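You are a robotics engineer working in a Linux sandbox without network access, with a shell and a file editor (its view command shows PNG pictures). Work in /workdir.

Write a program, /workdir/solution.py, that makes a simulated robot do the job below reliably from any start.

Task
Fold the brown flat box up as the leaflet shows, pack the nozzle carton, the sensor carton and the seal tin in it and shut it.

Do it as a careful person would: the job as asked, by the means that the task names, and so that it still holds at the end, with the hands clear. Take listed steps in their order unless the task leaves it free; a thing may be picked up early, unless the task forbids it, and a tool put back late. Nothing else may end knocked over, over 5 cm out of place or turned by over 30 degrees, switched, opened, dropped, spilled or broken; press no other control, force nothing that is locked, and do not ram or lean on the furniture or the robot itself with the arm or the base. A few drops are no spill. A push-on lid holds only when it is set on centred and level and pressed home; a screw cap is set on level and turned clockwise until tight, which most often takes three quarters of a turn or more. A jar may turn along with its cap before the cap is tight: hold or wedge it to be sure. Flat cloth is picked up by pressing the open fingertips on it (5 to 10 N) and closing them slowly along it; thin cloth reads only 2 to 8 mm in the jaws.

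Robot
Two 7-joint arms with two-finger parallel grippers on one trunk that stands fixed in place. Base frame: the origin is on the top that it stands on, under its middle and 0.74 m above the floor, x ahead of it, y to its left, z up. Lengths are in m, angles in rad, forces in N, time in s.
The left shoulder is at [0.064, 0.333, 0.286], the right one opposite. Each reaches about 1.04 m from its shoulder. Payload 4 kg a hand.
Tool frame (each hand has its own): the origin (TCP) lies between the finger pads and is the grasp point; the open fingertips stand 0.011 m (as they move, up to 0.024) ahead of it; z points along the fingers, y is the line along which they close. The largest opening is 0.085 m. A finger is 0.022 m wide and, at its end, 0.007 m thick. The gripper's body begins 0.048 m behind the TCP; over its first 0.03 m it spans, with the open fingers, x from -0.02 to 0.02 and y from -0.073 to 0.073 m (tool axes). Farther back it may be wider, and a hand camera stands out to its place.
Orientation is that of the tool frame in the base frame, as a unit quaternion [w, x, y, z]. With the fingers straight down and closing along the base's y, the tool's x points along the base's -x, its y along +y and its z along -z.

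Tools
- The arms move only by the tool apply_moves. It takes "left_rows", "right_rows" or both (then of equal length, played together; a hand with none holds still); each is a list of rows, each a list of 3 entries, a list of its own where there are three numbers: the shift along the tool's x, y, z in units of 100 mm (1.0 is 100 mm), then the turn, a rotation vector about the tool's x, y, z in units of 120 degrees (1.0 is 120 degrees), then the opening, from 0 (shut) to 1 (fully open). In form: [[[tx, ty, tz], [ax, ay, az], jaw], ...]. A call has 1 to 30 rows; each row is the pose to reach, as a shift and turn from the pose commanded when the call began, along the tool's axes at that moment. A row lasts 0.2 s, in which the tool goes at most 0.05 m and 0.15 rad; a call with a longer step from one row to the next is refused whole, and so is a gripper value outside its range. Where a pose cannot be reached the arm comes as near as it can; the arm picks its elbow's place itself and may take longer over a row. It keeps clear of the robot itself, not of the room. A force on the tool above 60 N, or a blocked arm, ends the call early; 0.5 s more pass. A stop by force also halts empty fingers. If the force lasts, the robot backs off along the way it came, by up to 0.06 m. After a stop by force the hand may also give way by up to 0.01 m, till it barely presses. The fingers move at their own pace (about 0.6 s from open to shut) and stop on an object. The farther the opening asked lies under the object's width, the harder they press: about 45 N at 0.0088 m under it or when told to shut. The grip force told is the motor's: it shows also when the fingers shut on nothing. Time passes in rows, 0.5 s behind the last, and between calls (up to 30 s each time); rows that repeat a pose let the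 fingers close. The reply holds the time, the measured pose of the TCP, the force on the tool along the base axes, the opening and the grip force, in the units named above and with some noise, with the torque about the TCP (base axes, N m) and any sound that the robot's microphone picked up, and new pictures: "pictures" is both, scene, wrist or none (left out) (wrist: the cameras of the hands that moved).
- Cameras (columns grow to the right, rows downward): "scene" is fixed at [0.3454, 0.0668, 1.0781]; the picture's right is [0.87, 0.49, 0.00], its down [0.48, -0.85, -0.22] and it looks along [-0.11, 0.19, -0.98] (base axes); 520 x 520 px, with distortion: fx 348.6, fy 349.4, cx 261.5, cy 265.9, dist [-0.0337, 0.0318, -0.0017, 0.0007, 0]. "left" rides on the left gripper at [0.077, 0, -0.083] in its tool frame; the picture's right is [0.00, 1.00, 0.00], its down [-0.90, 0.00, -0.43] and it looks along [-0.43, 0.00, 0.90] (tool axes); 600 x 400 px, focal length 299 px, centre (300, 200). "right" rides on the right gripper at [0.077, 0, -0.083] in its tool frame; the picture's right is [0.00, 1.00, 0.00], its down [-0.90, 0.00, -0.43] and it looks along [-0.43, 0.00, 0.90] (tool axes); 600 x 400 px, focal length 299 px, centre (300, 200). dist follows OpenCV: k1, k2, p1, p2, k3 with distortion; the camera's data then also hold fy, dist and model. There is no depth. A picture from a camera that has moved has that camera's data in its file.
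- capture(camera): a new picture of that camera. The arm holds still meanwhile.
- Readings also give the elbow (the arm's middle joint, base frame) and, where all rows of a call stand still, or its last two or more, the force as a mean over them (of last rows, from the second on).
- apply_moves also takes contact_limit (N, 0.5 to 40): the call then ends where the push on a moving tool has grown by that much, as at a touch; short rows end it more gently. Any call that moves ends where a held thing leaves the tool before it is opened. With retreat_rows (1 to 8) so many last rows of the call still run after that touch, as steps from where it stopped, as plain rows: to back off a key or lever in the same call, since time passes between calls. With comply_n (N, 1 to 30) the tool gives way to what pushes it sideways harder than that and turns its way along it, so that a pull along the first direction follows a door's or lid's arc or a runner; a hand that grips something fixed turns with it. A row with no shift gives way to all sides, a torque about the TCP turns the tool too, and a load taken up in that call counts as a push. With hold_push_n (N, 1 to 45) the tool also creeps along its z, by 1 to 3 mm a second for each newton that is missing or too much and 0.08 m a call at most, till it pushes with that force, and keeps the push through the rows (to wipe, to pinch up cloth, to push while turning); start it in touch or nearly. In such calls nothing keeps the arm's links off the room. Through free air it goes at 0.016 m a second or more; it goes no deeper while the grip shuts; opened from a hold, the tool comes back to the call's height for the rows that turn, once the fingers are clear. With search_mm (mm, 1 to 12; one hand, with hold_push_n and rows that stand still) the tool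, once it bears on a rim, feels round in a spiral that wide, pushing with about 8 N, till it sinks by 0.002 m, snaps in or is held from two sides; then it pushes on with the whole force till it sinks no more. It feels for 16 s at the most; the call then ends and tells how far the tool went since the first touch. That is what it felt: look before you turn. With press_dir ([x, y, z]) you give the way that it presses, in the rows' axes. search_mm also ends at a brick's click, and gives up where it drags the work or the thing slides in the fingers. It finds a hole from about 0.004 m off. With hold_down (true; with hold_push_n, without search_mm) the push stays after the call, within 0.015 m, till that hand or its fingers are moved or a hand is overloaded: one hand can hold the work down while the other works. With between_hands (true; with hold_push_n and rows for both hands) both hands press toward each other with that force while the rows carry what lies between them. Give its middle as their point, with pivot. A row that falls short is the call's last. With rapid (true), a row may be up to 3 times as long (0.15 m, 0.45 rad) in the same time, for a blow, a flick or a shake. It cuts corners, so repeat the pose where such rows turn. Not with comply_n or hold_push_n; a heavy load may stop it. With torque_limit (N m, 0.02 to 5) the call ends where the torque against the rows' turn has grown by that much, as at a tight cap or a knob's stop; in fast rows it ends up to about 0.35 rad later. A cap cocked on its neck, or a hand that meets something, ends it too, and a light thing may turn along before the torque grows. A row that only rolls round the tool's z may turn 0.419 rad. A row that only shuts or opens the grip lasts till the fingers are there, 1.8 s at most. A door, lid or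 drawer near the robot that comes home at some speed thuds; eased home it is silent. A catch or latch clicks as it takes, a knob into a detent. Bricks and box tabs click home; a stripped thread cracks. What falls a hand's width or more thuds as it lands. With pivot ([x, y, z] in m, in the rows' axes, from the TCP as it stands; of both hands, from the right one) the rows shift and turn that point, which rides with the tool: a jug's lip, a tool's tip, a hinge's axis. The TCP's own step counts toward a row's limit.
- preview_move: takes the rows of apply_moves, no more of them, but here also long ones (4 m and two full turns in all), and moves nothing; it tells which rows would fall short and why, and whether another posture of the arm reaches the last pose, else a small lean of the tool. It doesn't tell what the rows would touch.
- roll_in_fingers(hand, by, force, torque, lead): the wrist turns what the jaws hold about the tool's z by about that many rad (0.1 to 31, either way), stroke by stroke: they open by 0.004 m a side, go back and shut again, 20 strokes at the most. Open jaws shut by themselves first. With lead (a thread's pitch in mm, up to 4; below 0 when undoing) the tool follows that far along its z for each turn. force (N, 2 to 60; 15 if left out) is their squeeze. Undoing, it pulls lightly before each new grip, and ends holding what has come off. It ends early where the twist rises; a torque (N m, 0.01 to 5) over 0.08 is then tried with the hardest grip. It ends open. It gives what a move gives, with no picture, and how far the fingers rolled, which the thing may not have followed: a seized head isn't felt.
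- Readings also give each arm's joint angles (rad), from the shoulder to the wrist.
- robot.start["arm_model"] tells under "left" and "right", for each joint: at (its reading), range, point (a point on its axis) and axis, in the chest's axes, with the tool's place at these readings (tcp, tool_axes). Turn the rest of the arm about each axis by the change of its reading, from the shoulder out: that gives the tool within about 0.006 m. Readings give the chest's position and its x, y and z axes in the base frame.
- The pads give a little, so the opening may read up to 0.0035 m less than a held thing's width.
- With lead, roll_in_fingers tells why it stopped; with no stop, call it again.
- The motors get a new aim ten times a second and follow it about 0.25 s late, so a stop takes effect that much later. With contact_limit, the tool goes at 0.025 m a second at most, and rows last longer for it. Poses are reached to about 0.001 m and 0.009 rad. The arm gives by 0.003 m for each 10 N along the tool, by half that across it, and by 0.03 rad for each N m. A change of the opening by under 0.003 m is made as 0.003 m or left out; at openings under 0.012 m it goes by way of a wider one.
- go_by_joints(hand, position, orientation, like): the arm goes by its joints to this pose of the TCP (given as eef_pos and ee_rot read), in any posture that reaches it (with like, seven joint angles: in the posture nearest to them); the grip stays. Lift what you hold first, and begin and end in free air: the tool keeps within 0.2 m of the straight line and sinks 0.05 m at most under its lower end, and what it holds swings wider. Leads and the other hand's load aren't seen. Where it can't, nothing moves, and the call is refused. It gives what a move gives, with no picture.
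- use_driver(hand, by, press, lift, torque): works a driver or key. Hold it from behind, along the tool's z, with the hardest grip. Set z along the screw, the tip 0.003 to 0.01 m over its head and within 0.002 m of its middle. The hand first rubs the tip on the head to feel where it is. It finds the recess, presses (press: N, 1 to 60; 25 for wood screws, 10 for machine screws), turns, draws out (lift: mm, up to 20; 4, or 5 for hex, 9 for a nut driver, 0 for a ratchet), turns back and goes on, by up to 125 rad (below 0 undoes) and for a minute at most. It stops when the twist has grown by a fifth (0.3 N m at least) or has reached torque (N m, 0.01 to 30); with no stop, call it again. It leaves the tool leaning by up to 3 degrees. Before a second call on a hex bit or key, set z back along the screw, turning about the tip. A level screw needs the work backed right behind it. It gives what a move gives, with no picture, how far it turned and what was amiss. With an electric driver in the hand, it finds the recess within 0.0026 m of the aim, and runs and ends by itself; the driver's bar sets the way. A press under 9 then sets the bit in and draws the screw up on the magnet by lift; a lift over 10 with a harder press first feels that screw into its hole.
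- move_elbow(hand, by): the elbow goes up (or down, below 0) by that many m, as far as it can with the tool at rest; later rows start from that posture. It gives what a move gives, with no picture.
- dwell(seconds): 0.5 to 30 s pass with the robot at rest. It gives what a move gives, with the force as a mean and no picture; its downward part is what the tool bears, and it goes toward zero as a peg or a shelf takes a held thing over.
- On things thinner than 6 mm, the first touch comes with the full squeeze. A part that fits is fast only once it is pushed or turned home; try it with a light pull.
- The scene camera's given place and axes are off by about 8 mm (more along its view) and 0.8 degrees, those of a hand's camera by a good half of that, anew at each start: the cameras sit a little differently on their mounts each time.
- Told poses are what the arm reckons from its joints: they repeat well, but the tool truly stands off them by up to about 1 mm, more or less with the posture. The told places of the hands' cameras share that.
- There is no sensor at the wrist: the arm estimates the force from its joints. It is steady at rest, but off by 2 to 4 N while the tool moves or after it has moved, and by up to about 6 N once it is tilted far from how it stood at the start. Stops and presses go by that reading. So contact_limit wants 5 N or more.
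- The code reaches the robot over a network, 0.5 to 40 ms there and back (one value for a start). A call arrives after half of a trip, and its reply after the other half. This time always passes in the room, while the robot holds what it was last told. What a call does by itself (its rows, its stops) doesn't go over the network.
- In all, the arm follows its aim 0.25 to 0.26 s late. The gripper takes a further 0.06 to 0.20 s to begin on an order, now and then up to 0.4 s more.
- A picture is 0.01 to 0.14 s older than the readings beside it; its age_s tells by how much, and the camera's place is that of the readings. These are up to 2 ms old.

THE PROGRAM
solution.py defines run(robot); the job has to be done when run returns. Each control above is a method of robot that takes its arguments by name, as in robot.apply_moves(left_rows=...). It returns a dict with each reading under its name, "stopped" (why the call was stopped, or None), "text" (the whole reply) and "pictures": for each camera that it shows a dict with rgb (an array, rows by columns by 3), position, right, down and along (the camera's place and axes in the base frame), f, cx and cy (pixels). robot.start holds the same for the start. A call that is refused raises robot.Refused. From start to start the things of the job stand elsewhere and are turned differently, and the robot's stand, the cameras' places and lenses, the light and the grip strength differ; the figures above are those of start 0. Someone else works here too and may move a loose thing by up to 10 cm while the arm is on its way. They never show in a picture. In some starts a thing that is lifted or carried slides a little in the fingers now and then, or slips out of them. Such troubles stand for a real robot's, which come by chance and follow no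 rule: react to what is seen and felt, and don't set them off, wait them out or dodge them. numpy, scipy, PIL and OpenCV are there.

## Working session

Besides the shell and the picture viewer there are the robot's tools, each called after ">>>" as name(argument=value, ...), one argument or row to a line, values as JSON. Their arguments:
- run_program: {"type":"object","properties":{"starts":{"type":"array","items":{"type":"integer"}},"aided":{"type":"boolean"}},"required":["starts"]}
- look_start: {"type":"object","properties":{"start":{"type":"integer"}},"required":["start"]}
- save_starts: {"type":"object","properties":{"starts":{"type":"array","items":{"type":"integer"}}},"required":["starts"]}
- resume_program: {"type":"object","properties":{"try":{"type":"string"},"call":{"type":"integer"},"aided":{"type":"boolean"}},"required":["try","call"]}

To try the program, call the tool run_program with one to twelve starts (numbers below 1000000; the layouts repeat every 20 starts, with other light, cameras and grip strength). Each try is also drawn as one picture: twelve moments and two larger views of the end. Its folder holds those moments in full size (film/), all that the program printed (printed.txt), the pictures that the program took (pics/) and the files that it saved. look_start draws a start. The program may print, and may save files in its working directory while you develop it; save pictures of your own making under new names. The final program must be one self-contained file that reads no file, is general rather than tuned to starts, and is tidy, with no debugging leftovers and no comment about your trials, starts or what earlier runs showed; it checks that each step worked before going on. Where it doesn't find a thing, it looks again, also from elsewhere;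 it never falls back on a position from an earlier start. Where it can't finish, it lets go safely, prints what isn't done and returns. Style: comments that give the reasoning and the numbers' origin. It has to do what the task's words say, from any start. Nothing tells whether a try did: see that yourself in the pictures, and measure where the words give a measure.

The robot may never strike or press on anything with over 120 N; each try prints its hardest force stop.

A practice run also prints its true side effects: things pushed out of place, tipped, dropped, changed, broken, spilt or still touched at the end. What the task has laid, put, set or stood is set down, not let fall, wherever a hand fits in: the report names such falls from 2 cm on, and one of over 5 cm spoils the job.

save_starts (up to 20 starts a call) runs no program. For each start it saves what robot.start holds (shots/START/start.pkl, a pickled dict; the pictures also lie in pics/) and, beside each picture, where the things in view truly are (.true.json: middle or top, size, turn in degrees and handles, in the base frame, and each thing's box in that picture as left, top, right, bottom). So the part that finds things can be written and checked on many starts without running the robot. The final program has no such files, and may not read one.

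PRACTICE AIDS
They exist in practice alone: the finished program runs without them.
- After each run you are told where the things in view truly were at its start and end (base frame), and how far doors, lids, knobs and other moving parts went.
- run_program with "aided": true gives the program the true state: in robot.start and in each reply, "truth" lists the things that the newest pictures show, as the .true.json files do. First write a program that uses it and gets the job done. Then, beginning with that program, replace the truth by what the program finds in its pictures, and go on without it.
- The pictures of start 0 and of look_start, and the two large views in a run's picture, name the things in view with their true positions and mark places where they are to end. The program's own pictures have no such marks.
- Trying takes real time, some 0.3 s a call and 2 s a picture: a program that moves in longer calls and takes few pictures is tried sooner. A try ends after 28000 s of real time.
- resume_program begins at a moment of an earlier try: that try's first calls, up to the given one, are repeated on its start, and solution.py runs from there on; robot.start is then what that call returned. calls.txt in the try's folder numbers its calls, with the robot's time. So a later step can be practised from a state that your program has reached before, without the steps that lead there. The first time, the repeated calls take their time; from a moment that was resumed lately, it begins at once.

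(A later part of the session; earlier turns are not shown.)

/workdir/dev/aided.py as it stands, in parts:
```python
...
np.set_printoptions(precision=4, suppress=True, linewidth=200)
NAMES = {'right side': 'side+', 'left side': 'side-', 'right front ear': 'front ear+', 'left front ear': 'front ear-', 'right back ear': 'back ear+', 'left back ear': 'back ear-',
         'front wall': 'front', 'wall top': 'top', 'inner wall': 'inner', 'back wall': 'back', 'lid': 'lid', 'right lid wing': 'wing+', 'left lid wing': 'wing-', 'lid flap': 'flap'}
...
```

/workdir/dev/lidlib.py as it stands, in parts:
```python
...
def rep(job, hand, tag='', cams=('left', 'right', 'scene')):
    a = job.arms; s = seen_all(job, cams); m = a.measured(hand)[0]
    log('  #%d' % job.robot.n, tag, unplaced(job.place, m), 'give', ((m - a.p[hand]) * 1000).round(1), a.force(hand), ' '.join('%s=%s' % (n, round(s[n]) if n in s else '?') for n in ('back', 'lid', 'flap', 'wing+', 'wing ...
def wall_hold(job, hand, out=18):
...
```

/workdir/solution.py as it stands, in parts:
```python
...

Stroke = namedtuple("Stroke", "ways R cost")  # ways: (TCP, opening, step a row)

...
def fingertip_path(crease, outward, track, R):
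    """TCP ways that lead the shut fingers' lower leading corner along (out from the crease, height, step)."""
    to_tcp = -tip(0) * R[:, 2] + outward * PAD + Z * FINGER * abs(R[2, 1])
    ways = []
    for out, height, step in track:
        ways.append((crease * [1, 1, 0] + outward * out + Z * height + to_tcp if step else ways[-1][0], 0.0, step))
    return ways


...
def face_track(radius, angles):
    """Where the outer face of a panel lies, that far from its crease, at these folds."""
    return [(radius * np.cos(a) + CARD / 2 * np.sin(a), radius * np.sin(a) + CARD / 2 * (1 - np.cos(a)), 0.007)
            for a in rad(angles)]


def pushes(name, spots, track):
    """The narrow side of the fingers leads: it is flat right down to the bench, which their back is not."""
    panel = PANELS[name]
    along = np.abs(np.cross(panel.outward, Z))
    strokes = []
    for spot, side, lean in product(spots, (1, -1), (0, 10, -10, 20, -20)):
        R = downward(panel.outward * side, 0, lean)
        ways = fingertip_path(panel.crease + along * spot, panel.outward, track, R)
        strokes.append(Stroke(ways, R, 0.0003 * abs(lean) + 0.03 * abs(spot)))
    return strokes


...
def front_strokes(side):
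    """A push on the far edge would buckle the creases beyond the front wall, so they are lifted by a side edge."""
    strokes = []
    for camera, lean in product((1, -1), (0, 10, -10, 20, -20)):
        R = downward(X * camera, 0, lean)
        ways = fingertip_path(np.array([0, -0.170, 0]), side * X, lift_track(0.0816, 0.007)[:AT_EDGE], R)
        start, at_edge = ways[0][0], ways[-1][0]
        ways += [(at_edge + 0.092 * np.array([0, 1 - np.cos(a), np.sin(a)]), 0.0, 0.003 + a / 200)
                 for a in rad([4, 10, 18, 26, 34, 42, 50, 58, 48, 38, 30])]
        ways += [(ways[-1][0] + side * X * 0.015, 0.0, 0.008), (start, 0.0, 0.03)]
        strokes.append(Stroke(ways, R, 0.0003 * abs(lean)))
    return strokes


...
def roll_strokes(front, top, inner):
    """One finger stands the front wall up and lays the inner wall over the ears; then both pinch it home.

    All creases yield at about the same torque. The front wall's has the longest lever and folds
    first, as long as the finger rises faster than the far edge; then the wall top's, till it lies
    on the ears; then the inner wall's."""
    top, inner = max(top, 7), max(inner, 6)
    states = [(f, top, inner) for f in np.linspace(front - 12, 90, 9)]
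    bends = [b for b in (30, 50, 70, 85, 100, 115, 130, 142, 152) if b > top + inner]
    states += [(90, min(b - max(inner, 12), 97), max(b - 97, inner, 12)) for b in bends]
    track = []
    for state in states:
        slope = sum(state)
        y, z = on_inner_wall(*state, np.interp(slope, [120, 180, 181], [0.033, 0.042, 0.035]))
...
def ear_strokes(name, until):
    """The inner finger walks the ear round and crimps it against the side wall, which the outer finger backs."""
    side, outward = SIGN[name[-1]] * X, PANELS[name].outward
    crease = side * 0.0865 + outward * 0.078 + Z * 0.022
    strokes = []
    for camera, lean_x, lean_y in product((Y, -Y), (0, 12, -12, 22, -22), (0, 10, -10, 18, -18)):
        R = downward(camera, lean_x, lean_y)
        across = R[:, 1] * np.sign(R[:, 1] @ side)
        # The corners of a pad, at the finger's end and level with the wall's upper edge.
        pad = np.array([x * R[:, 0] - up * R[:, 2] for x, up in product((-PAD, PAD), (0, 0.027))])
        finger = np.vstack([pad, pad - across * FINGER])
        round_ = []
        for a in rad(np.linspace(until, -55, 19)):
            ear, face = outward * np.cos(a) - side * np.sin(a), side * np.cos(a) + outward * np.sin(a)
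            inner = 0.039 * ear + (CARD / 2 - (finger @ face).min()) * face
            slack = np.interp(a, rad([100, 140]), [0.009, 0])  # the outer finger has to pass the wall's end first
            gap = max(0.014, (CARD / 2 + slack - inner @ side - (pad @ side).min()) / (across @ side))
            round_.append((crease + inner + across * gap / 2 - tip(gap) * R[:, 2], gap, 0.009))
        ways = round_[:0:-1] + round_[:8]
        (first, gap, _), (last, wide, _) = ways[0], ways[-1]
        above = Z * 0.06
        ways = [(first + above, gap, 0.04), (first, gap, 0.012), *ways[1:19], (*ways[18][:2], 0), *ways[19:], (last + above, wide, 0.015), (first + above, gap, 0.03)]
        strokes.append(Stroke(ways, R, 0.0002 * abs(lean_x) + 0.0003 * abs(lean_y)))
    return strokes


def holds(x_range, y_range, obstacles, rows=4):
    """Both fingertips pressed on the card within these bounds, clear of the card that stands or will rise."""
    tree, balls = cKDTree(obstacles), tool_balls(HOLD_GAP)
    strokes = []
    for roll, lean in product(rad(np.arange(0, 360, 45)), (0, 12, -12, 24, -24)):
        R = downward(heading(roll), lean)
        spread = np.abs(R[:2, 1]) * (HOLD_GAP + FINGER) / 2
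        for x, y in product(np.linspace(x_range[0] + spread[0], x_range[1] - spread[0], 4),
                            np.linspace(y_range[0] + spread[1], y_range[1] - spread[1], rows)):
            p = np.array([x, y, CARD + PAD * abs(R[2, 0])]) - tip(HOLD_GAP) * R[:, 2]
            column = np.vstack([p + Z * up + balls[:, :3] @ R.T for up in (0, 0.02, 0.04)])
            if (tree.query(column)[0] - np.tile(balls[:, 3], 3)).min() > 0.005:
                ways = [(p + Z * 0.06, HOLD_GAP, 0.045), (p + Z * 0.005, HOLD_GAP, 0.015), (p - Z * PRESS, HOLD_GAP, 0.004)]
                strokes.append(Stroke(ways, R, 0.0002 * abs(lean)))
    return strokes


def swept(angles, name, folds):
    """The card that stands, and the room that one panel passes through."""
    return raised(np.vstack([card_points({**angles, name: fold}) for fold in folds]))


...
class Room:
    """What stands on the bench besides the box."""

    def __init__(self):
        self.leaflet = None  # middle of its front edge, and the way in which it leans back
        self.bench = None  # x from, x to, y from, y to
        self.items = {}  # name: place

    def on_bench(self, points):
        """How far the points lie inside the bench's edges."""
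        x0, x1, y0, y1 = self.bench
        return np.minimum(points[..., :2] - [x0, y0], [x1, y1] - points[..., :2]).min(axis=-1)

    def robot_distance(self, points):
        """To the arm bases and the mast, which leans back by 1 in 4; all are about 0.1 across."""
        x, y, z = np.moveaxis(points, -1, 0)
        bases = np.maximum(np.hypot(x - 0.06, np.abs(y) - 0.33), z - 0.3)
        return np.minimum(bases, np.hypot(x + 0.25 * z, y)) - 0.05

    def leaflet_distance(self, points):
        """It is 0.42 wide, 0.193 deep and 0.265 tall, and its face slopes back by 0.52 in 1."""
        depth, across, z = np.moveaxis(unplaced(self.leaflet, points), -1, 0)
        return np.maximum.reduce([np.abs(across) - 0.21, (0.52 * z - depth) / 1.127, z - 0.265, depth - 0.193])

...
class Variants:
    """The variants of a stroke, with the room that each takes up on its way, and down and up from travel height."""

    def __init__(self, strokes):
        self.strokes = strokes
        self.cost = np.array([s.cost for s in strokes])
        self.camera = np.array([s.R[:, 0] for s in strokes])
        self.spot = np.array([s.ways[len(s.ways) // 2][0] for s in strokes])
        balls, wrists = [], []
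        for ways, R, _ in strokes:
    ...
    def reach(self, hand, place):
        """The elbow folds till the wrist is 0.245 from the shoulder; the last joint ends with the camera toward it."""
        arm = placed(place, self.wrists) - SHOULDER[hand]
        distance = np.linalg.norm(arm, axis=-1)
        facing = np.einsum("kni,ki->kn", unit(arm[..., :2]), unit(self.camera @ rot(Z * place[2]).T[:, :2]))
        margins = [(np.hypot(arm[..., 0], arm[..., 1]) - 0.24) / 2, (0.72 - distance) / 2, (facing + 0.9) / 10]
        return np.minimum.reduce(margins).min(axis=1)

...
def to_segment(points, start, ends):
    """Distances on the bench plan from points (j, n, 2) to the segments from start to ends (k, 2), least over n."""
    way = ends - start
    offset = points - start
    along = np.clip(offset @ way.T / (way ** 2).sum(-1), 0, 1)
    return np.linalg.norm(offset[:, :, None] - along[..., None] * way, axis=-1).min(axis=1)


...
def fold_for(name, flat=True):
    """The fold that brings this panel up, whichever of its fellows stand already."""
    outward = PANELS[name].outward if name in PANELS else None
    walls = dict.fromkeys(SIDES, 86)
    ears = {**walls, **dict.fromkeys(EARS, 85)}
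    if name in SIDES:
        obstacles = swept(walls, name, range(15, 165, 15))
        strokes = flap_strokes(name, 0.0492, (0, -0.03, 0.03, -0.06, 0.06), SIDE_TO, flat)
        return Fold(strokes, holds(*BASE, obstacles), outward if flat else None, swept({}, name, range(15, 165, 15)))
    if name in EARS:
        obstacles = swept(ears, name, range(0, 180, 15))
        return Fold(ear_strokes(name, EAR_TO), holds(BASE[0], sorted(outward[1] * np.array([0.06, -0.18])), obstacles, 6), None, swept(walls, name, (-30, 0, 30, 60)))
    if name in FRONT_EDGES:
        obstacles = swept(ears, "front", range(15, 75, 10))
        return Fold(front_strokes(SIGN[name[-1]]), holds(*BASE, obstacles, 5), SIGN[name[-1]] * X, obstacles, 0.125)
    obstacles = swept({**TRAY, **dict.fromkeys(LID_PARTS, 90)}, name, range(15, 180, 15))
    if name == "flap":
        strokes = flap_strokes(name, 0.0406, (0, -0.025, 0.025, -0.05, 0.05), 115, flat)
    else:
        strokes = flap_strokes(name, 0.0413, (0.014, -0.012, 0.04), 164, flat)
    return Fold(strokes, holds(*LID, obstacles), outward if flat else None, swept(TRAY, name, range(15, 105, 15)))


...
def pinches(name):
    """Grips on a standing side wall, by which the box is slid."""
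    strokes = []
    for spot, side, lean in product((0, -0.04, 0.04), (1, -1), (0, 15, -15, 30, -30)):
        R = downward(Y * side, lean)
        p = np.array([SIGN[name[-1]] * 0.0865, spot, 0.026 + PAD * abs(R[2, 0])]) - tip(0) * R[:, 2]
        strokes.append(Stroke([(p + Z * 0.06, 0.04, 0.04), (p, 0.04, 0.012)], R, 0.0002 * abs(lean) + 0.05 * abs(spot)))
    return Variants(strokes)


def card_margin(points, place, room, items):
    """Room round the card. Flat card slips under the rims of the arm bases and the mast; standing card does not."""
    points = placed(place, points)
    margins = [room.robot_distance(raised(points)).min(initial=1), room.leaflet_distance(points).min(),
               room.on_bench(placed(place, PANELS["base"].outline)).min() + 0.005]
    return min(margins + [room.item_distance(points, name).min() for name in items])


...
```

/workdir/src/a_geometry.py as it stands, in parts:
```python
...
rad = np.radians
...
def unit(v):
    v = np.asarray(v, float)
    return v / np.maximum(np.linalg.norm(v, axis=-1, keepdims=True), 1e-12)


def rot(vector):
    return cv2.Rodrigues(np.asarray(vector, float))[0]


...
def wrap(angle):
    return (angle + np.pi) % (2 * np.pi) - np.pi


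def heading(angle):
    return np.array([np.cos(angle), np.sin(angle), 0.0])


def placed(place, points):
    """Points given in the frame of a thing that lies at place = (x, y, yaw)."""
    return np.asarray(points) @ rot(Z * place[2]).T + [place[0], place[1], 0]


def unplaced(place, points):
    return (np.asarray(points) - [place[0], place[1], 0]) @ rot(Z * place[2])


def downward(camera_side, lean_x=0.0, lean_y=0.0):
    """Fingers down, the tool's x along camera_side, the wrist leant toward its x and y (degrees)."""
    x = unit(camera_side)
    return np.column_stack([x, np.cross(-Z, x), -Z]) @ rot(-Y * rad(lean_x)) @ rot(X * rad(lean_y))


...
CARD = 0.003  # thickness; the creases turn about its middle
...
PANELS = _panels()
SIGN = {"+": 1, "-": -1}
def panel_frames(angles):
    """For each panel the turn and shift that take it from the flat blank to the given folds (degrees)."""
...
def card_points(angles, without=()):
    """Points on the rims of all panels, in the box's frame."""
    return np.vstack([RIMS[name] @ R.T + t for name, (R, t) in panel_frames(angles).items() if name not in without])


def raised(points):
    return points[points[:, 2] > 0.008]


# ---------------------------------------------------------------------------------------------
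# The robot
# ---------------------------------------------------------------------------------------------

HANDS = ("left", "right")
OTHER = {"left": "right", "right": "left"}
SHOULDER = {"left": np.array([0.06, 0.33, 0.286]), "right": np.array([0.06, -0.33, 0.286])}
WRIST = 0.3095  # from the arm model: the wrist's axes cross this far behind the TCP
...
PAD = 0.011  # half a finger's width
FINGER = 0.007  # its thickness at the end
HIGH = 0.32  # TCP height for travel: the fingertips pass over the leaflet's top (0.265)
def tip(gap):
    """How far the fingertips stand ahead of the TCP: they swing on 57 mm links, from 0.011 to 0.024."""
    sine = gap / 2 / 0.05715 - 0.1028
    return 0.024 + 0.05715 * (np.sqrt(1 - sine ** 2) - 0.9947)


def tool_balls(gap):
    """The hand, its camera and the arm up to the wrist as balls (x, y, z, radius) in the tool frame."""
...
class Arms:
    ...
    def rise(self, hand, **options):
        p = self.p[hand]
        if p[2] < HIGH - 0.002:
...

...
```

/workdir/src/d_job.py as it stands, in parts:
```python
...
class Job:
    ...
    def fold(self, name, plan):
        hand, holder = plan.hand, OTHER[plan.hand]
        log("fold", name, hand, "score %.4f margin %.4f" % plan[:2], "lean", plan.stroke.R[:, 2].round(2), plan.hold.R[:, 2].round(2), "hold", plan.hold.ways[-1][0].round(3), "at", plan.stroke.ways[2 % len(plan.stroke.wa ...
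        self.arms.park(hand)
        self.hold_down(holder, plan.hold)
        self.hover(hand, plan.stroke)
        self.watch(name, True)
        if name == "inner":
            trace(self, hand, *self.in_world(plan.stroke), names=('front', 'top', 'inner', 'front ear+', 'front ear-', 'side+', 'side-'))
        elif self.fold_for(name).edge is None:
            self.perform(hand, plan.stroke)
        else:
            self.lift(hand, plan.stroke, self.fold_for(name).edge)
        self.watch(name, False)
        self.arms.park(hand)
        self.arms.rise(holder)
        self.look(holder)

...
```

View /workdir/pics/v1.png

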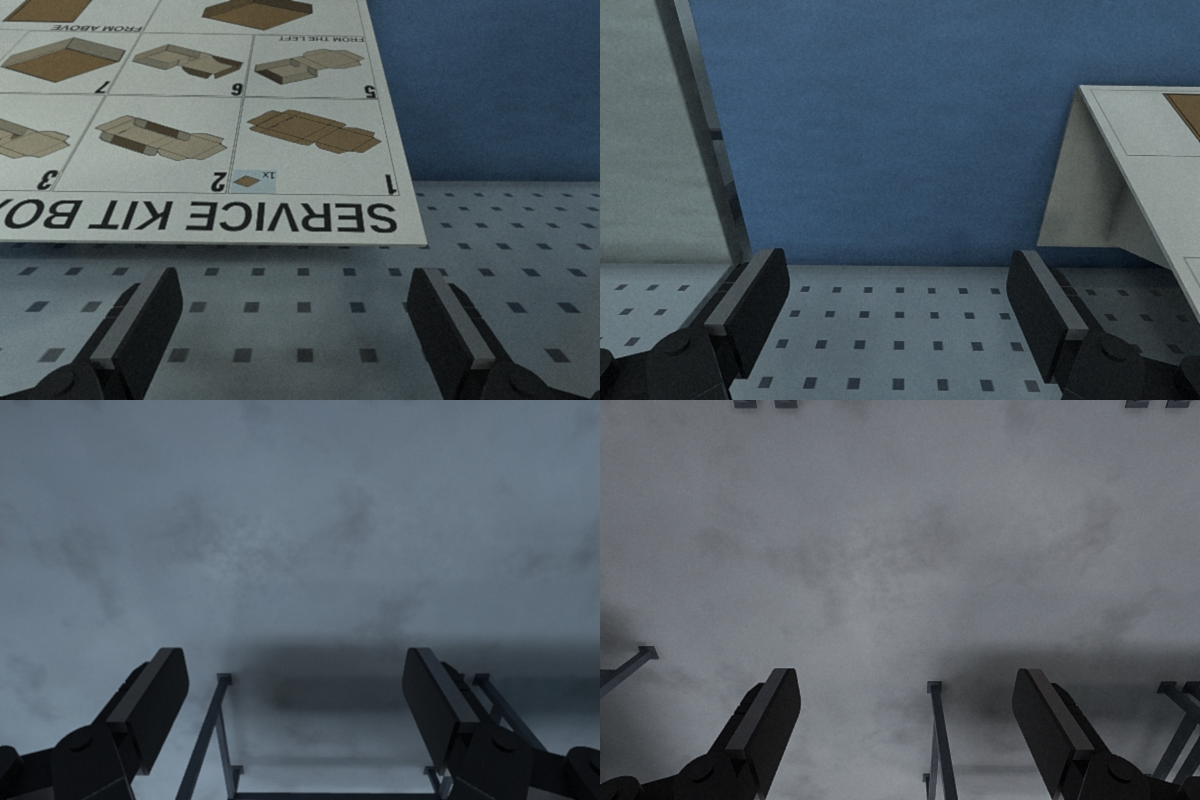

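```bash
cd /workdir && df -h . | tail -1 && du -sh runs && cp -r src src_old1 && cat > src/c_plan.py <<'EOF'


# ---------------------------------------------------------------------------------------------
# Strokes: what a hand does to the card, in the box's frame. Each comes in many variants (spot,
# roll, lean), since the arm bases, the mast and the leaflet leave room for only some of them.
#
# A crease yields at about 0.1 N m and springs back to about 0.6 of the farthest fold, less
# 4 degrees; it takes a few seconds to settle. So a panel that is to stand is bent to 160.
# ---------------------------------------------------------------------------------------------

Stroke = namedtuple("Stroke", "ways R cost")  # ways: (TCP, opening, step a row)

PAUSE = (0, 0, 0)  # the hand rests while the crease settles
BITE = 0.009  # the finger is sent this far past a cut edge; the arm gives, and pushes with about 12 N
PRESS = 0.009  # a pressing hand is sent this far under the card's face, for about 20 N
AT_EDGE = 4  # so many ways of a lift lead up to the push on the edge
WALL = 0.0492  # the walls' height, from crease to crease
RIM = WALL + CARD
HOLD_GAP = 0.06  # two fingertips this far apart keep the blank from turning
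REACH = 0.2022  # from the back wall's crease to the flap's, with the lid straight


def fingertip_path(crease, outward, track, R):
    """TCP ways that lead the shut fingers' lower leading corner along (out from the crease, height, step)."""
    to_tcp = -tip(0) * R[:, 2] + R[:, 0] * np.sign(R[:, 0] @ outward) * PAD + Z * FINGER * abs(R[2, 1])
    ways = []
    for out, height, step in track:
        ways.append((crease * [1, 1, 0] + outward * out + Z * height + to_tcp if step else ways[-1][0], 0.0, step))
    return ways


def edge_track(length, bite):
    """Down onto the bench beside a cut edge, and against it."""
    return [(length + 0.008, 0.07, 0.045), (length + 0.008, 0.008, 0.016), (length + 0.008, -0.0015, 0.005),
            (length - bite, -0.0015, 0.0035)]


def lift_track(length):
    """Flat card offers only its cut edge. Friction there carries it up; it falls back to about 25 degrees."""
    track = edge_track(length, BITE)
    for a in rad([6, 12, 18, 25, 32, 40, 48, 56]):
        track.append(((length - BITE) * np.cos(a), (length - BITE / 2) * np.sin(a) - 0.001, 0.0017 if a < 0.35 else 0.0032))
    return track + [(0.8 * length, 0.5 * length, 0.008), (length + 0.006, 0.25 * length, 0.008)]


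def face_track(radius, angles):
    """Where the outer face of a panel lies, that far from its crease, at these folds."""
    return [(radius * np.cos(a) + CARD / 2 * np.sin(a), radius * np.sin(a) + CARD / 2 * (1 - np.cos(a)), 0.007)
            for a in rad(angles)]


def pushes(crease, outward, spots, track, cameras=(1, -1), leans=(0, 10, -10, 20, -20)):
    """The narrow side of the fingers leads: it is flat right down to the bench, which their back is not."""
    along = np.abs(np.cross(outward, Z))
    strokes = []
    for spot, camera, lean in product(spots, cameras, leans):
        R = downward(outward * camera, 0, lean)
        strokes.append(Stroke(fingertip_path(crease + along * spot, outward, track, R), R, 0.0003 * abs(lean) + 0.03 * abs(spot)))
    return strokes


def flap_strokes(name, length, spots, until, flat):
    """Takes a panel's edge well up the finger, bends it to until, and follows it back so that it doesn't flick."""
    over = list(np.linspace(90, until, 8))
    track = (lift_track(length) if flat else [(length + 0.006, 0.07, 0.045)]) + [(length + 0.006, 0.003, 0.012)]
    track += [(length * np.cos(a) + CARD / 2, length * (np.sin(a) - 0.27), 0.007) for a in rad([20, 35, 50, 65, 78])]
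    track += face_track(0.73 * length, over) + [PAUSE] + face_track(0.73 * length, over[-2::-2] + [80])
    track += [(track[-1][0] + 0.01, 0.07, 0.015), (track[0][0], 0.07, 0.03)]
    return pushes(PANELS[name].crease, PANELS[name].outward, spots, track)


def front_strokes(side):
    """A push on the far edge would buckle the creases beyond the front wall, so they are lifted by a side edge."""
    strokes = pushes(-Y * 0.170, side * X, [0], edge_track(0.0816, 0.007))
    for ways, _, _ in strokes:
        start, at_edge = ways[0][0], ways[-1][0]
        ways += [(at_edge + 0.092 * np.array([0, 1 - np.cos(a), np.sin(a)]), 0.0, 0.003 + a / 200)
                 for a in rad([4, 10, 18, 26, 34, 42, 50, 58, 48, 38, 30])]
        ways += [(ways[-1][0] + side * X * 0.015, 0.0, 0.008), (start, 0.0, 0.03)]
    return strokes


def on_face(angles, name, radius):
    """The y and z of a point on a panel's outer face, that far from its crease."""
    R, t = panel_frames(angles)[name]
    return (R @ (PANELS[name].crease + PANELS[name].outward * radius - Z * CARD / 2) + t)[1:]


def jaw_strokes(spots, track, leans=(0, 10, -10, 20, -20)):
    """The fingers close along the box's y; the track gives (middle of the jaws, height of their ends, opening, step)."""
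    strokes = []
    for spot, camera, lean in product(spots, (X, -X), leans):
        R = downward(camera, lean)
        ways = [(np.array([spot, y, z + PAD * abs(R[2, 0])]) - tip(gap) * R[:, 2], gap, step) for y, z, gap, step in track]
        strokes.append(Stroke(ways, R, 0.0003 * abs(lean) + 0.03 * abs(spot)))
    return strokes


def roll_strokes(front, top, inner):
    """One finger stands the front wall up and lays the inner wall over the ears; then both pinch it home.

    All creases yield at about the same torque. The front wall's has the longest lever and folds
    first, as long as the finger rises faster than the far edge; then the wall top's, till it lies
    on the ears; then the inner wall's."""
    top, inner = max(top, 7), max(inner, 6)
    states = [(f, top, inner) for f in np.linspace(front - 12, 90, 9)]
    bends = [b for b in (30, 50, 70, 85, 100, 115, 130, 142, 152) if b > top + inner]
    states += [(90, min(b - max(inner, 12), 97), max(b - 97, inner, 12)) for b in bends]
    track = []
    for state in states:
        slope, angles = sum(state), dict(zip(("front", "top", "inner"), state))
        y, z = on_face(angles, "inner", np.interp(slope, [120, 180, 181], [0.033, 0.042, 0.035]))
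        if slope < 90:
            y, z = on_face(angles, "inner", WALL) - [0, 0.016]
        # Past the level it is the pad that pushes, no longer the finger's back; the outer finger closes in.
        pad = y - FINGER * (slope <= 180)
        gap = 0.06 if slope < 185 else pad + 0.083 + np.interp(slope, [190, 240], [0.012, 0.002])
        track.append((pad - gap / 2, z, gap, 0.006))
    (y, z, gap, _), (_, low, _, _) = track[0], track[-1]
    track = [(y - 0.004, 0.115, gap, 0.045), (y - 0.004, z, gap, 0.02)] + track[1:]
    track += [(-0.0845 + gap / 2, low, gap, 0.003) for gap in (0.022, 0.018, 0.014)]
    track += [(-0.0782, low - 0.002, gap, 0.003) for gap in (0.0, 0.0, 0.035)] + [(-0.0782, 0.11, 0.035, 0.02)]
    return jaw_strokes((0, -0.04, 0.04), track)


def ear_strokes(name, until):
    """The inner finger walks the ear round and crimps it against the side wall, which the outer finger backs."""
    side, outward = SIGN[name[-1]] * X, PANELS[name].outward
    crease = side * 0.0865 + outward * 0.078 + Z * 0.022
    strokes = []
    for camera, lean_x, lean_y in product((Y, -Y), (0, 12, -12, 22, -22), (0, 10, -10, 18, -18)):
        R = downward(camera, lean_x, lean_y)
        across = R[:, 1] * np.sign(R[:, 1] @ side)
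        # The corners of a pad, at the finger's end and level with the wall's upper edge.
        pad = np.array([x * R[:, 0] - up * R[:, 2] for x, up in product((-PAD, PAD), (0, 0.027))])
        finger = np.vstack([pad, pad - across * FINGER])
        round_ = []
        for a in rad(np.linspace(until, -55, 19)):  # folding the side wall over has bent the ear outward
            ear, face = outward * np.cos(a) - side * np.sin(a), side * np.cos(a) + outward * np.sin(a)
            inner = 0.039 * ear + (CARD / 2 - (finger @ face).min()) * face
            slack = np.interp(a, rad([100, 140]), [0.009, 0])  # the outer finger has to pass the wall's end first
            gap = max(0.014, (CARD / 2 + slack - inner @ side - (pad @ side).min()) / (across @ side))
            round_.append((crease + inner + across * gap / 2 - tip(gap) * R[:, 2], gap, 0.009))
        (first, gap, _), (crimp, narrow, _), (last, wide, _) = round_[-1], round_[0], round_[7]
        above = Z * 0.06
        ways = [(first + above, gap, 0.04), (first, gap, 0.012), *round_[-2::-1], (crimp, narrow, 0), *round_[1:8],
                (last + above, wide, 0.015), (first + above, gap, 0.03)]
        strokes.append(Stroke(ways, R, 0.0002 * abs(lean_x) + 0.0003 * abs(lean_y)))
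    return strokes


def back_strokes():
    """Pushed while it lies flat, the lid would fold instead of the back wall. Drawn up by the flap, it stays straight."""
    def arc(angles, gap, step):
        return [(0.0815 + (REACH + 0.002) * np.cos(a), 0.018 + (REACH + 0.002) * np.sin(a), gap, step) for a in rad(angles)]

    track = [(0.0835 + REACH, 0.08, 0.06, 0.045)] + arc([0], 0.06, 0.015) + arc([0, 0, *range(5, 66, 10)], 0.0, 0.011)
    track += arc([65], 0.0, 0) + arc([55, 43, 31], 0.0, 0.014) + arc([31], 0.04, 0.014)
    return jaw_strokes((0, -0.03, 0.03), track + [(track[-1][0], 0.17, 0.04, 0.02)], (0, 12, -12, 22, -22, 30, -30))


def lid_track(angles, step):
    """On the lid's outer face, drawing back from its edge as it comes down, to leave room for the other hand."""
    return [(*on_face({"back": 90, "lid": a}, "lid", np.interp(a, [12, 55], [0.125, 0.08])), step) for a in angles]


# The far edge rests 0.024 up the finger while the back wall rises. At 50 degrees the lid no longer
# shoves the box; at 68 the flap swings free over the wall top; at 83 it is well inside.
SWEEP = [(0.30, 0.14, 0.045), (0.30, 0.036, 0.03)]
SWEEP += [(0.0815 + REACH * np.cos(a), REACH * np.sin(a) - 0.024, 0.011) for a in rad(range(20, 91, 10))]
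LID_STAGES = [SWEEP + lid_track([12, 22, 32, 41, 50], 0.008), lid_track([60, 68], 0.005), lid_track([75, 83], 0.003),
              lid_track([87, 91], 0.003), [(0.0, 0.12, 0.012)]]
TUCK_LEAN = 22  # the other hand leans out this far, clear of the flap's edge
ON_WALL = (-0.077, RIM + 0.006 * np.tan(rad(TUCK_LEAN)))  # its fingers' end rests on the wall's outer edge


def tuck_track():
    """The side of the fingers folds the flap in by its edge, which stays 0.009 up them."""
    edges = [on_face({"back": 90, "lid": 67, "flap": f}, "flap", 0.0406) for f in (50, 60, 70, 80, 90, 98, 103)]
    return [(y + 0.009 * np.tan(rad(TUCK_LEAN)), max(z - 0.009, 0.0595), 0.004) for y, z in edges]


def wall_holds():
    """Shut fingers pressed on the wall top from outside."""
    y, z = ON_WALL
    track = [(-y, z + 0.06, 0.045), (-y, z + 0.005, 0.015), (-y, z - PRESS, 0.004)]
    strokes = []
    for spot, lean in product((0, -0.035, 0.035), (0, 12, -12, 22, -22)):
        R = downward(-Y, TUCK_LEAN, lean)
        strokes.append(Stroke(fingertip_path(X * spot, -Y, track, R), R, 0.0002 * abs(lean) + 0.05 * abs(spot)))
    return strokes


def holds(x_range, y_range, obstacles, rows=4):
    """Both fingertips pressed on the card within these bounds, clear of the card that stands or will rise."""
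    tree, balls = cKDTree(obstacles), tool_balls(HOLD_GAP)
    strokes = []
    for roll, lean in product(rad(np.arange(0, 360, 45)), (0, 12, -12, 24, -24)):
        R = downward(heading(roll), lean)
        spread = np.abs(R[:2, 1]) * (HOLD_GAP + FINGER) / 2
        for x, y in product(np.linspace(x_range[0] + spread[0], x_range[1] - spread[0], 4),
                            np.linspace(y_range[0] + spread[1], y_range[1] - spread[1], rows)):
            p = np.array([x, y, CARD + PAD * abs(R[2, 0])]) - tip(HOLD_GAP) * R[:, 2]
            column = np.vstack([p + Z * up + balls[:, :3] @ R.T for up in (0, 0.02, 0.04)])
            if (tree.query(column)[0] - np.tile(balls[:, 3], 3)).min() > 0.005:
                ways = [(p + Z * 0.06, HOLD_GAP, 0.045), (p + Z * 0.005, HOLD_GAP, 0.015), (p - Z * PRESS, HOLD_GAP, 0.004)]
                strokes.append(Stroke(ways, R, 0.0002 * abs(lean)))
    return strokes


def swept(angles, name, folds):
    """The card that stands, and the room that one panel passes through."""
    return raised(np.vstack([card_points({**angles, name: fold}) for fold in folds]))


# ---------------------------------------------------------------------------------------------
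# Choosing among the variants. A margin is the least room left, in m.
# ---------------------------------------------------------------------------------------------

ROOMY = 0.02  # more room than this counts for nothing


class Room:
    """What stands on the bench besides the box."""

    def __init__(self):
        self.leaflet = None  # middle of its front edge, and the way in which it leans back
        self.bench = None  # x from, x to, y from, y to
        self.items = {}  # name: place

    def on_bench(self, points):
        """How far the points lie inside the bench's edges."""
        x0, x1, y0, y1 = self.bench
        return np.minimum(points[..., :2] - [x0, y0], [x1, y1] - points[..., :2]).min(axis=-1)

    @staticmethod
    def robot_distance(points):
        """To the arm bases and the mast, which leans back by 1 in 4; all are about 0.1 across."""
        x, y, z = np.moveaxis(points, -1, 0)
        bases = np.maximum(np.hypot(x - 0.06, np.abs(y) - 0.33), z - 0.3)
        return np.minimum(bases, np.hypot(x + 0.25 * z, y)) - 0.05

    def leaflet_distance(self, points):
        """It is 0.42 wide, 0.193 deep and 0.265 tall, and its face slopes back by 0.52 in 1."""
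        depth, across, z = np.moveaxis(unplaced(self.leaflet, points), -1, 0)
        return np.maximum.reduce([np.abs(across) - 0.21, (0.52 * z - depth) / 1.127, z - 0.265, depth - 0.193])

    def item_distance(self, points, name):
        local = np.abs(unplaced(self.items[name], points)) - [*np.array(ITEMS[name]) / 2, ITEM_HEIGHT]
        return local.max(axis=-1)

    def hand_distance(self, points, items):
        # The robot's own guard keeps 0.008 more. The pegboard stands beyond the limits in x, before or behind.
        x = points[..., 0]
        return np.minimum.reduce([self.robot_distance(points) - 0.008, self.leaflet_distance(points), 0.56 - x, x + 0.27]
                                 + [self.item_distance(points, name) for name in items])

    def card_margin(self, points, place, items=()):
        """Flat card slips under the rims of the arm bases and the mast; standing card does not."""
        points = placed(place, points)
        margins = [self.robot_distance(raised(points)).min(initial=1), self.leaflet_distance(points).min(),
                   self.on_bench(placed(place, PANELS["base"].outline)).min() + OVERHANG]
        return min(margins + [self.item_distance(points, name).min() for name in items])


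OVERHANG = 0.03  # the base may stand out over the bench's edge by a sixth of its width


def hand_balls(p, R, gap):
    balls = tool_balls(gap)
    return np.column_stack([p + balls[:, :3] @ R.T, balls[:, 3]])


class Variants:
    """The variants of a stroke, with the room that each takes up on its way, and down and up from travel height."""

    def __init__(self, strokes):
        self.strokes = strokes
        self.cost = np.array([s.cost for s in strokes])
        self.camera = np.array([s.R[:, 0] for s in strokes])
        self.spot = np.array([s.ways[len(s.ways) // 2][0] for s in strokes])
        telling = self._telling(strokes[0].ways)
        balls, wrists = [], []
        for ways, R, _ in strokes:
            poses = [ways[i][:2] for i in telling]
            ends = [ways[0]] + [ways[-1]] * (len(ways) > 3)
            poses += [(np.array([p[0], p[1], z]), gap) for p, gap, _ in ends for z in (0.16, 0.24, HIGH)]
            balls.append(np.vstack([hand_balls(p, R, gap) for p, gap in poses]))
            wrists.append([p - WRIST * R[:, 2] for p, _ in poses])
        self.balls, self.wrists = np.array(balls), np.array(wrists)

    @staticmethod
    def _telling(ways):
        chosen = [0]
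        for i, (p, _, _) in enumerate(ways):
            if min(np.linalg.norm(p - ways[j][0]) for j in chosen) > 0.025:
                chosen.append(i)
        lowest = int(np.argmin([p[2] for p, _, _ in ways]))
        return sorted({*chosen, lowest})

    def margins(self, hand, place, room, items=()):
        reach = reach_margin(hand, placed(place, self.wrists), (self.camera @ rot(Z * place[2]).T)[:, None])
        margin = np.minimum(reach.min(axis=1), ROOMY)
        able = margin > 0
        balls = self.balls[able]
        clear = room.hand_distance(placed(place, balls[..., :3]), items) - balls[..., 3]
        margin[able] = np.minimum(margin[able], clear.min(axis=1, initial=1))
        return margin


def reach_margin(hand, wrist, camera):
    """The elbow folds till the wrist is 0.245 from the shoulder; the last joint ends with the camera toward it."""
    arm = wrist - SHOULDER[hand]
    facing = (unit(arm[..., :2]) * unit(camera[..., :2])).sum(axis=-1)
    return np.minimum.reduce([(np.hypot(arm[..., 0], arm[..., 1]) - 0.24) / 2, (0.72 - np.linalg.norm(arm, axis=-1)) / 2,
                              (facing + 0.9) / 10])


def to_segment(points, start, ends):
    """Distances on the bench plan from points (j, n, 2) to the segments from start to ends (k, 2), least over n."""
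    way = ends - start
    offset = points - start
    along = np.clip(offset @ way.T / (way ** 2).sum(-1), 0, 1)
    return np.linalg.norm(offset[:, :, None] - along[..., None] * way, axis=-1).min(axis=1)


Plan = namedtuple("Plan", "score hand stroke hold choice")
NO_PLAN = Plan(-1, None, None, None, None)


def plan_alone(variants, places, room, items=(), hands=HANDS):
    """The best hand and variant for a stroke that has to fit at all these places."""
    best = NO_PLAN
    for hand in hands:
        margin = np.min([variants.margins(hand, place, room, items) for place in places], axis=0)
        score = np.where(margin > 0.002, margin - variants.cost, -1)
        if score.max() > best.score:
            best = Plan(score.max(), hand, variants.strokes[score.argmax()], None, score.argmax())
    return best


class Fold:
    """A stroke of one hand while the other holds the box down. A lift gives the outward side of the edge it pushes."""

    def __init__(self, strokes, holding, card, edge=None, lever_limit=0.04):
        self.work, self.hold, self.card, self.edge = Variants(strokes), Variants(holding), card, edge
        still = self.hold.balls[:, :len(tool_balls(0)) * 2]
        self.apart = np.array([self._apart(balls, still) for balls in self.work.balls])
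        self.cost = self.work.cost[:, None] + self.hold.cost
        self.pressed = np.array([[p + R @ [0, side * gap / 2, tip(gap)] for side in (1, -1)]
                                 for (*_, (p, gap, _)), R, _ in holding])
        if edge is not None:
            self.feet = np.array([s.ways[AT_EDGE - 2][0] + tip(0) * s.R[:, 2] for s in strokes])
            # A push that passes the holding fingers far off would turn the blank under them.
            lever = np.abs((self.feet[:, None] - self.pressed.mean(axis=1)) @ np.cross(edge, Z))
            self.cost = self.cost + 0.05 * lever + np.maximum(lever - lever_limit, 0)

    @staticmethod
    def _apart(moving, still):
        moving = moving[moving[:, 3] > 0.015]
        still = still[:, still[0, :, 3] > 0.015]
        square = (still[..., :3] ** 2).sum(-1)[..., None] + (moving[:, :3] ** 2).sum(-1) - 2 * still[..., :3] @ moving[:, :3].T
        return (np.sqrt(np.maximum(square, 0)) - still[..., 3:] - moving[:, 3]).min(axis=(1, 2))

    def plan(self, place, room, items=()):
        best = NO_PLAN
        if room.card_margin(self.card, place, items) < 0.002:
            return best
        for hand in HANDS:
            other = OTHER[hand]
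            work = self.work.margins(hand, place, room, items)
            if self.edge is not None:
                # The fingertip presses on the bench. Just off the bench it would catch on that edge, not the card's.
                inside = room.on_bench(placed(place, self.feet))
                work[(inside < -0.004) & (inside > -0.036)] = -1
            j = np.flatnonzero(work > 0)
            if not len(j):
                continue
            hold = self.hold.margins(other, place, room, items)
            k = np.flatnonzero((hold > 0) & (room.on_bench(placed(place, self.pressed)).min(axis=1) > 0.004))
            if not len(k):
                continue
            # The forearms run from the wrists toward their bases, and may neither cross nor pass the other wrist.
            moving = placed(place, self.work.wrists[j])[..., :2]
            still = placed(place, self.hold.wrists[k, 0])[:, :2]
            forearms = np.minimum(to_segment(moving, SHOULDER[other][:2], still),
                                  to_segment(still[:, None], SHOULDER[hand][:2], moving[:, 0]).T) - 0.115
            forearms[np.sign(SHOULDER[hand][1]) * (moving[:, :1, 1] - still[:, 1]) < -0.09] = -1
            margin = np.minimum.reduce([self.apart[np.ix_(j, k)], forearms, np.minimum(work[j, None], hold[k])])
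            score = np.where(margin > 0, margin - self.cost[np.ix_(j, k)], -1)
            a, b = np.unravel_index(np.argmax(score), score.shape)
            if score[a, b] > best.score:
                best = Plan(score[a, b], hand, self.work.strokes[j[a]], self.hold.strokes[k[b]], (j[a], k[b]))
        return best

    def distrust(self, plan):
        """A stroke that has failed is next tried in another variant, if there is one."""
        self.cost[plan.choice[0]] += 0.006
        self.cost[:, plan.choice[1]] += 0.006


BASE = (-0.072, 0.072), (-0.066, 0.066)  # where fingertips are well on the base
LID = (-0.068, 0.068), (0.145, 0.27)
SIDES = ("side+", "side-")
EARS = ("front ear+", "front ear-", "back ear+", "back ear-")
FRONT_EDGES = ("front+", "front-")
WINGS = ("wing+", "wing-")
WALLS_UP = dict.fromkeys(SIDES, 86)
EARS_IN = {**WALLS_UP, **dict.fromkeys(EARS, 85)}
TRAY = {**EARS_IN, **dict.fromkeys(SIDES + ("front", "top", "inner"), 90)}
READY = {**TRAY, **dict.fromkeys(WINGS, 93), "flap": 60}


@lru_cache(None)
def fold_for(name, flat=True):
    """The fold that brings this panel up, whichever of its fellows stand already."""
    outward = PANELS[name].outward if name in PANELS else None
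    edge = outward if flat else None
    if name in SIDES:
        strokes = flap_strokes(name, WALL, (0, -0.03, 0.03, -0.06, 0.06), 162, flat)
        holding = holds(*BASE, swept(WALLS_UP, name, range(15, 165, 15)))
        return Fold(strokes, holding, swept({}, name, range(15, 165, 15)), edge)
    if name in EARS:
        holding = holds(BASE[0], sorted(outward[1] * np.array([0.06, -0.18])), swept(EARS_IN, name, range(0, 180, 15)), 6)
        return Fold(ear_strokes(name, 165), holding, swept(WALLS_UP, name, (-30, 0, 30, 60)))
    if name in FRONT_EDGES:
        card = swept(EARS_IN, "front", range(15, 75, 10))
        return Fold(front_strokes(SIGN[name[-1]]), holds(*BASE, card, 5), card, SIGN[name[-1]] * X, 0.125)
    if name == "back":
        return Fold(back_strokes(), wall_holds(), swept(READY, "back", range(0, 70, 8)))
    if name == "lid":
        strokes = pushes(np.zeros(3), Y, (0, -0.035, 0.035), sum(LID_STAGES, []), [1], (0, 12, -12, 22, -22, 30, -30))
        return Fold(strokes, wall_holds(), swept(READY, "back", range(20, 95, 8)))
    if name == "flap":
        # The flap must stay springy: its push on the front wall is all that keeps the lid shut.
        strokes = flap_strokes(name, 0.0406, (0, -0.025, 0.025, -0.05, 0.05), 118, flat)
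    else:
        strokes = flap_strokes(name, 0.0413, (0.014, -0.012, 0.04), 164, flat)
    holding = holds(*LID, swept(READY, name, range(15, 180, 15)))
    return Fold(strokes, holding, swept(TRAY, name, range(15, 105, 15)), edge)


@lru_cache(None)
def roll_for(front, top, inner):
    card = np.vstack([swept(EARS_IN, "front", range(30, 105, 15)), swept({**EARS_IN, "front": 90}, "top", range(30, 180, 30))])
    return Fold(roll_strokes(front, top, inner), holds(BASE[0], (0, 0.115), card, 5), card)


@lru_cache(None)
def seats():
    """Shut fingers pressed on the wall top, to click its tabs into the base."""
    track = [(-0.0775, RIM + 0.06, 0.0, 0.045), (-0.0775, RIM + 0.006, 0.0, 0.015), (-0.0775, RIM - 0.005, 0.0, 0.003)]
    return Variants(jaw_strokes((0, -0.03, 0.03), track))


@lru_cache(None)
def pinches(name):
    """Grips on a standing side wall, by which the box is slid."""
    strokes = []
    for spot, side, lean in product((0, -0.04, 0.04), (1, -1), (0, 15, -15, 30, -30)):
        R = downward(Y * side, lean)
        p = np.array([SIGN[name[-1]] * 0.0865, spot, 0.026 + PAD * abs(R[2, 0])]) - tip(0) * R[:, 2]
        strokes.append(Stroke([(p + Z * 0.06, 0.05, 0.04), (p, 0.05, 0.012)], R, 0.0002 * abs(lean) + 0.05 * abs(spot)))
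    return Variants(strokes)


def between(a, b, fraction):
    return np.array(a) + fraction * np.array([b[0] - a[0], b[1] - a[1], wrap(b[2] - a[2])])
EOF
python3 - <<'EOF'
s=open('/workdir/src/a_geometry.py').read()
s=s.replace('''def raised(points):
    return points[points[:, 2] > 0.008]
''','''def raised(points):
    return points[points[:, 2] > 0.008]


ITEM_HEIGHT = 0.02
ITEMS = {"nozzle carton": (0.075, 0.044), "sensor carton": (0.085, 0.034), "seal tin": (0.051, 0.051)}
''')
open('/workdir/src/a_geometry.py','w').write(s)
EOF
cat > dev/maps.py <<'EOF'
import time, sys
exec(open('src/a_geometry.py').read()); exec(open('src/c_plan.py').read())
room=Room(); room.leaflet=(float(sys.argv[1]),0.0,0.0); room.bench=(-0.08,0.6,-0.65,0.65)
ys=np.arange(-0.2,0.26,0.035)
print(' '*20,''.join('%5.0f'%(y*1000) for y in ys))
for name in SIDES+EARS+FRONT_EDGES+('inner',)+WINGS+('flap','back','lid'):
    t=time.time(); F=roll_for(22,0,0) if name=='inner' else fold_for(name); t1=time.time()-t
    t=time.time(); n=0
    for x in (0.20,0.175,0.15,0.125):
        row=[]
        for y in ys:
            p=F.plan((x,y,np.pi),room,[]); n+=1
            row.append('   . ' if p.hand is None else '%4.0f%s'%(p.score*1000,p.hand[0]))
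        print('%-13s %.3f '%(name,x),''.join(row), '' if x>0.13 else '%d x %d, %.1fs, %.0f ms'%(len(F.work.strokes),len(F.hold.strokes),t1,(time.time()-t)/n*1000))
EOF
python3 dev/maps.py 0.32
```

```text
/dev/vda        252G  1.9G   80G   3% /
460M	runs
                      -200 -165 -130  -95  -60  -25   10   45   80  115  150  185  220  255
side+         0.200     .    .    0l   1l -20r   .    .  -55l   0r   4r   .    .    .    .  
side+         0.175     .    .    .    .    .    .    .    .    .    .    .    .    .    .  
side+         0.150     .    .    .    .    .    .    .    .    .    .    .    .    .    .  
side+         0.125     .    .    .    .    .    .    .    .    .    .    .    .    .    .  50 x 190, 1.1s, 2 ms
side-         0.200     .    .    .    .    .    .    .    .    .    .    .    .    .    .  
side-         0.175     .    .    .    .    .    .    .    .    .    .    .    .    .    .  
side-         0.150     .  -43l -43l -12l  -3r  -3r  -4l  -3l  -7l -16r -43r -47r   .    .  
side-         0.125     .  -49l -43l  -9l  -6l  -5l  -5r  -6r  -8r -22r -45r -67l   .    .  50 x 190, 0.9s, 5 ms
front ear+    0.200     .   12l   3l  -9l  -3l   9l  11l  11r   8l  -4l   .    .    .    .  
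front ear+    0.175     .    .    .    .    .    .    7l   1l   6r -11l   .    .    .    .  
front ear+    0.150     .    .    .    .    .    .   -8r   2r  -1r   .    .    .    .    .  
front ear+    0.125     .    .    .    .    .    .    .    .    .    .    .    .    .    .  50 x 373, 2.5s, 2 ms
front ear-    0.200     .    .    .    .    .    .    .    .    .    .    2l   .    .    .  
front ear-    0.175     .    .    2l  -0l   1l   2l   3l   3l   0l  -1l   .    .    .    .  
front ear-    0.150     .    .    9l  10r  15r  15r  14r  12r  15r  15r   .    .    .    .  
front ear-    0.125     .    .    .    .    .    .    .    .    .    .    .    .    .    .  50 x 373, 2.2s, 5 ms
back ear+     0.200     .    .  -11r   4r  11l  11r   6r   1r -10r  -4r  12r   .    .    .  
back ear+     0.175     .    .    .   -2r   5r   9l  -1r   .    .    .    .    .    .    .  
back ear+     0.150     .    .    .   -6r   6l  -4l   .    .    .    .    .    .    .    .  
back ear+     0.125     .    .    .    .    .    .    .    .    .    .    .    .    .    .  50 x 353, 2.2s, 2 ms
back ear-     0.200     .    3r   .    .    .    .    .    .    .    .    .    .    .    .  
back ear-     0.175     .    .   -2l  -1r   3r   3r   4r   2r   1r   2r   .    .    .    .  
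back ear-     0.150     .    .   12r  15l  15r  12l  15r  15l  15l   7r   .    .    .    .  
back ear-     0.125     .    .    .    .    .    .    .    .    .    .    .    .    .    .  50 x 353, 1.7s, 4 ms
front+        0.200   -21l -11l  -3l  -1l  -5l  -6l  -6l -23r   .    .    .    .    .    .  
front+        0.175   -26l -24l -12l  -5l  -5l -11l  -8l -23r   .    .    .    .    .    .  
front+        0.150     .    .    .    .  -10l -15l -12r -30r   .    .    .    .    .    .  
front+        0.125     .    .    .    .    .    .    .    .    .    .    .    .    .    .  10 x 252, 0.4s, 3 ms
front-        0.200   -22l  -4l  -4l  -4l  -3l  -4l  -7l  -8l  -9l  -7l -14l -13l  -6l   .  
front-        0.175   -21l  -4l  -2l  -2l   2l   0l  -6l  -8l -12l   .    .    .    .    .  
front-        0.150     .   -3l   2l   2l   2l  -1l  -3l  -6l  -9l   .    .    .    .    .  
front-        0.125     .    .    .    .    .    .    .    .    .    .    .    .    .    .  10 x 252, 0.5s, 3 ms
inner         0.200     4l   8l   8l   7l   8l  13l   9l   4l   1l   0l   0l   5l  13l   .  
inner         0.175     7l   8l   9l   4l   6l   5l   1l   8l   7l   7l   .    .    .    .  
inner         0.150     .   15l   2l   1l   7l   6l   3l  -2l  -5l   .    .    .    .    .  
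inner         0.125     .    8l   .    .    .    .    .    .    .    .    .    .    .    .  30 x 180, 0.7s, 3 ms
wing+         0.200     .    .    .    .    .    .    2l   3l   8l   3l  -6l -28r   .  -41l 
wing+         0.175     .    .    .    .    .    .    4l   7l   8l   2l   .    .    .    .  
wing+         0.150     .    .    .    .    .    .   12l  14l  14l   7l   .    .    .    .  
wing+         0.125     .    .    .    .    .    .    .    .    .    .    .    .    .    .  30 x 207, 0.7s, 2 ms
wing-         0.200    -8r  -7r  -6r -12r   .    .    .    .    .    .    .    .    .    .  
wing-         0.175   -24r -22r -23r   .    .    .    .    .    .    .    .    .    .    .  
wing-         0.150     .  -44l   .    .    .    .    .    .    .  -43r -13r  -1r   .    .  
wing-         0.125     .  -20l   .    .    .    .    .    .    .    .  -21r  -7l   .    .  30 x 207, 0.7s, 3 ms
flap          0.200     9r  11r  10r  10r  13r  12r  12r  13r  13r  13r  14r  15r  13r  11r 
flap          0.175    -5r   1r   8r   8r   .    .    .   11r  11r  11r  13r  13r   .    .  
flap          0.150     .   -8r   4r   .    .    .    .   -1r   2r   8r  11r  13r   .    .  
flap          0.125     .    .   -8r   .    .    .    .    .    .   -4r   5r  11r   .    .  50 x 150, 0.6s, 3 ms
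back          0.200     3r   6r   8r   8r   8r   8r   5r   8r   6r   6r  10r  13r  16r  16r 
back          0.175     .    .    .    .    .    .    5r   5r   4r   5r   7r  10r   .    .  
back          0.150     .    .    .    .    .    .    .   -4r  -6r  -7r  -4r   1r   .    .  
back          0.125     .    .    .    .    .    .    .    .    .    .    .    .    .    .  42 x 15, 0.1s, 2 ms
lid           0.200     3r   6r   8r   8r   8r   8r   6r   3r  -0r  -3r  -5r  -7r  -9r -10r 
lid           0.175     .    .    .    .    .    .    2r  -2r  -5r  -7r  -9r -10r   .    .  
lid           0.150     .    .    .    .    .    .   -1r  -5r  -9r -10r -11r -13r   .    .  
lid           0.125     .    .    .    .    .    .    .    .    .    .    .    .    .    .  21 x 15, 0.1s, 2 ms
```

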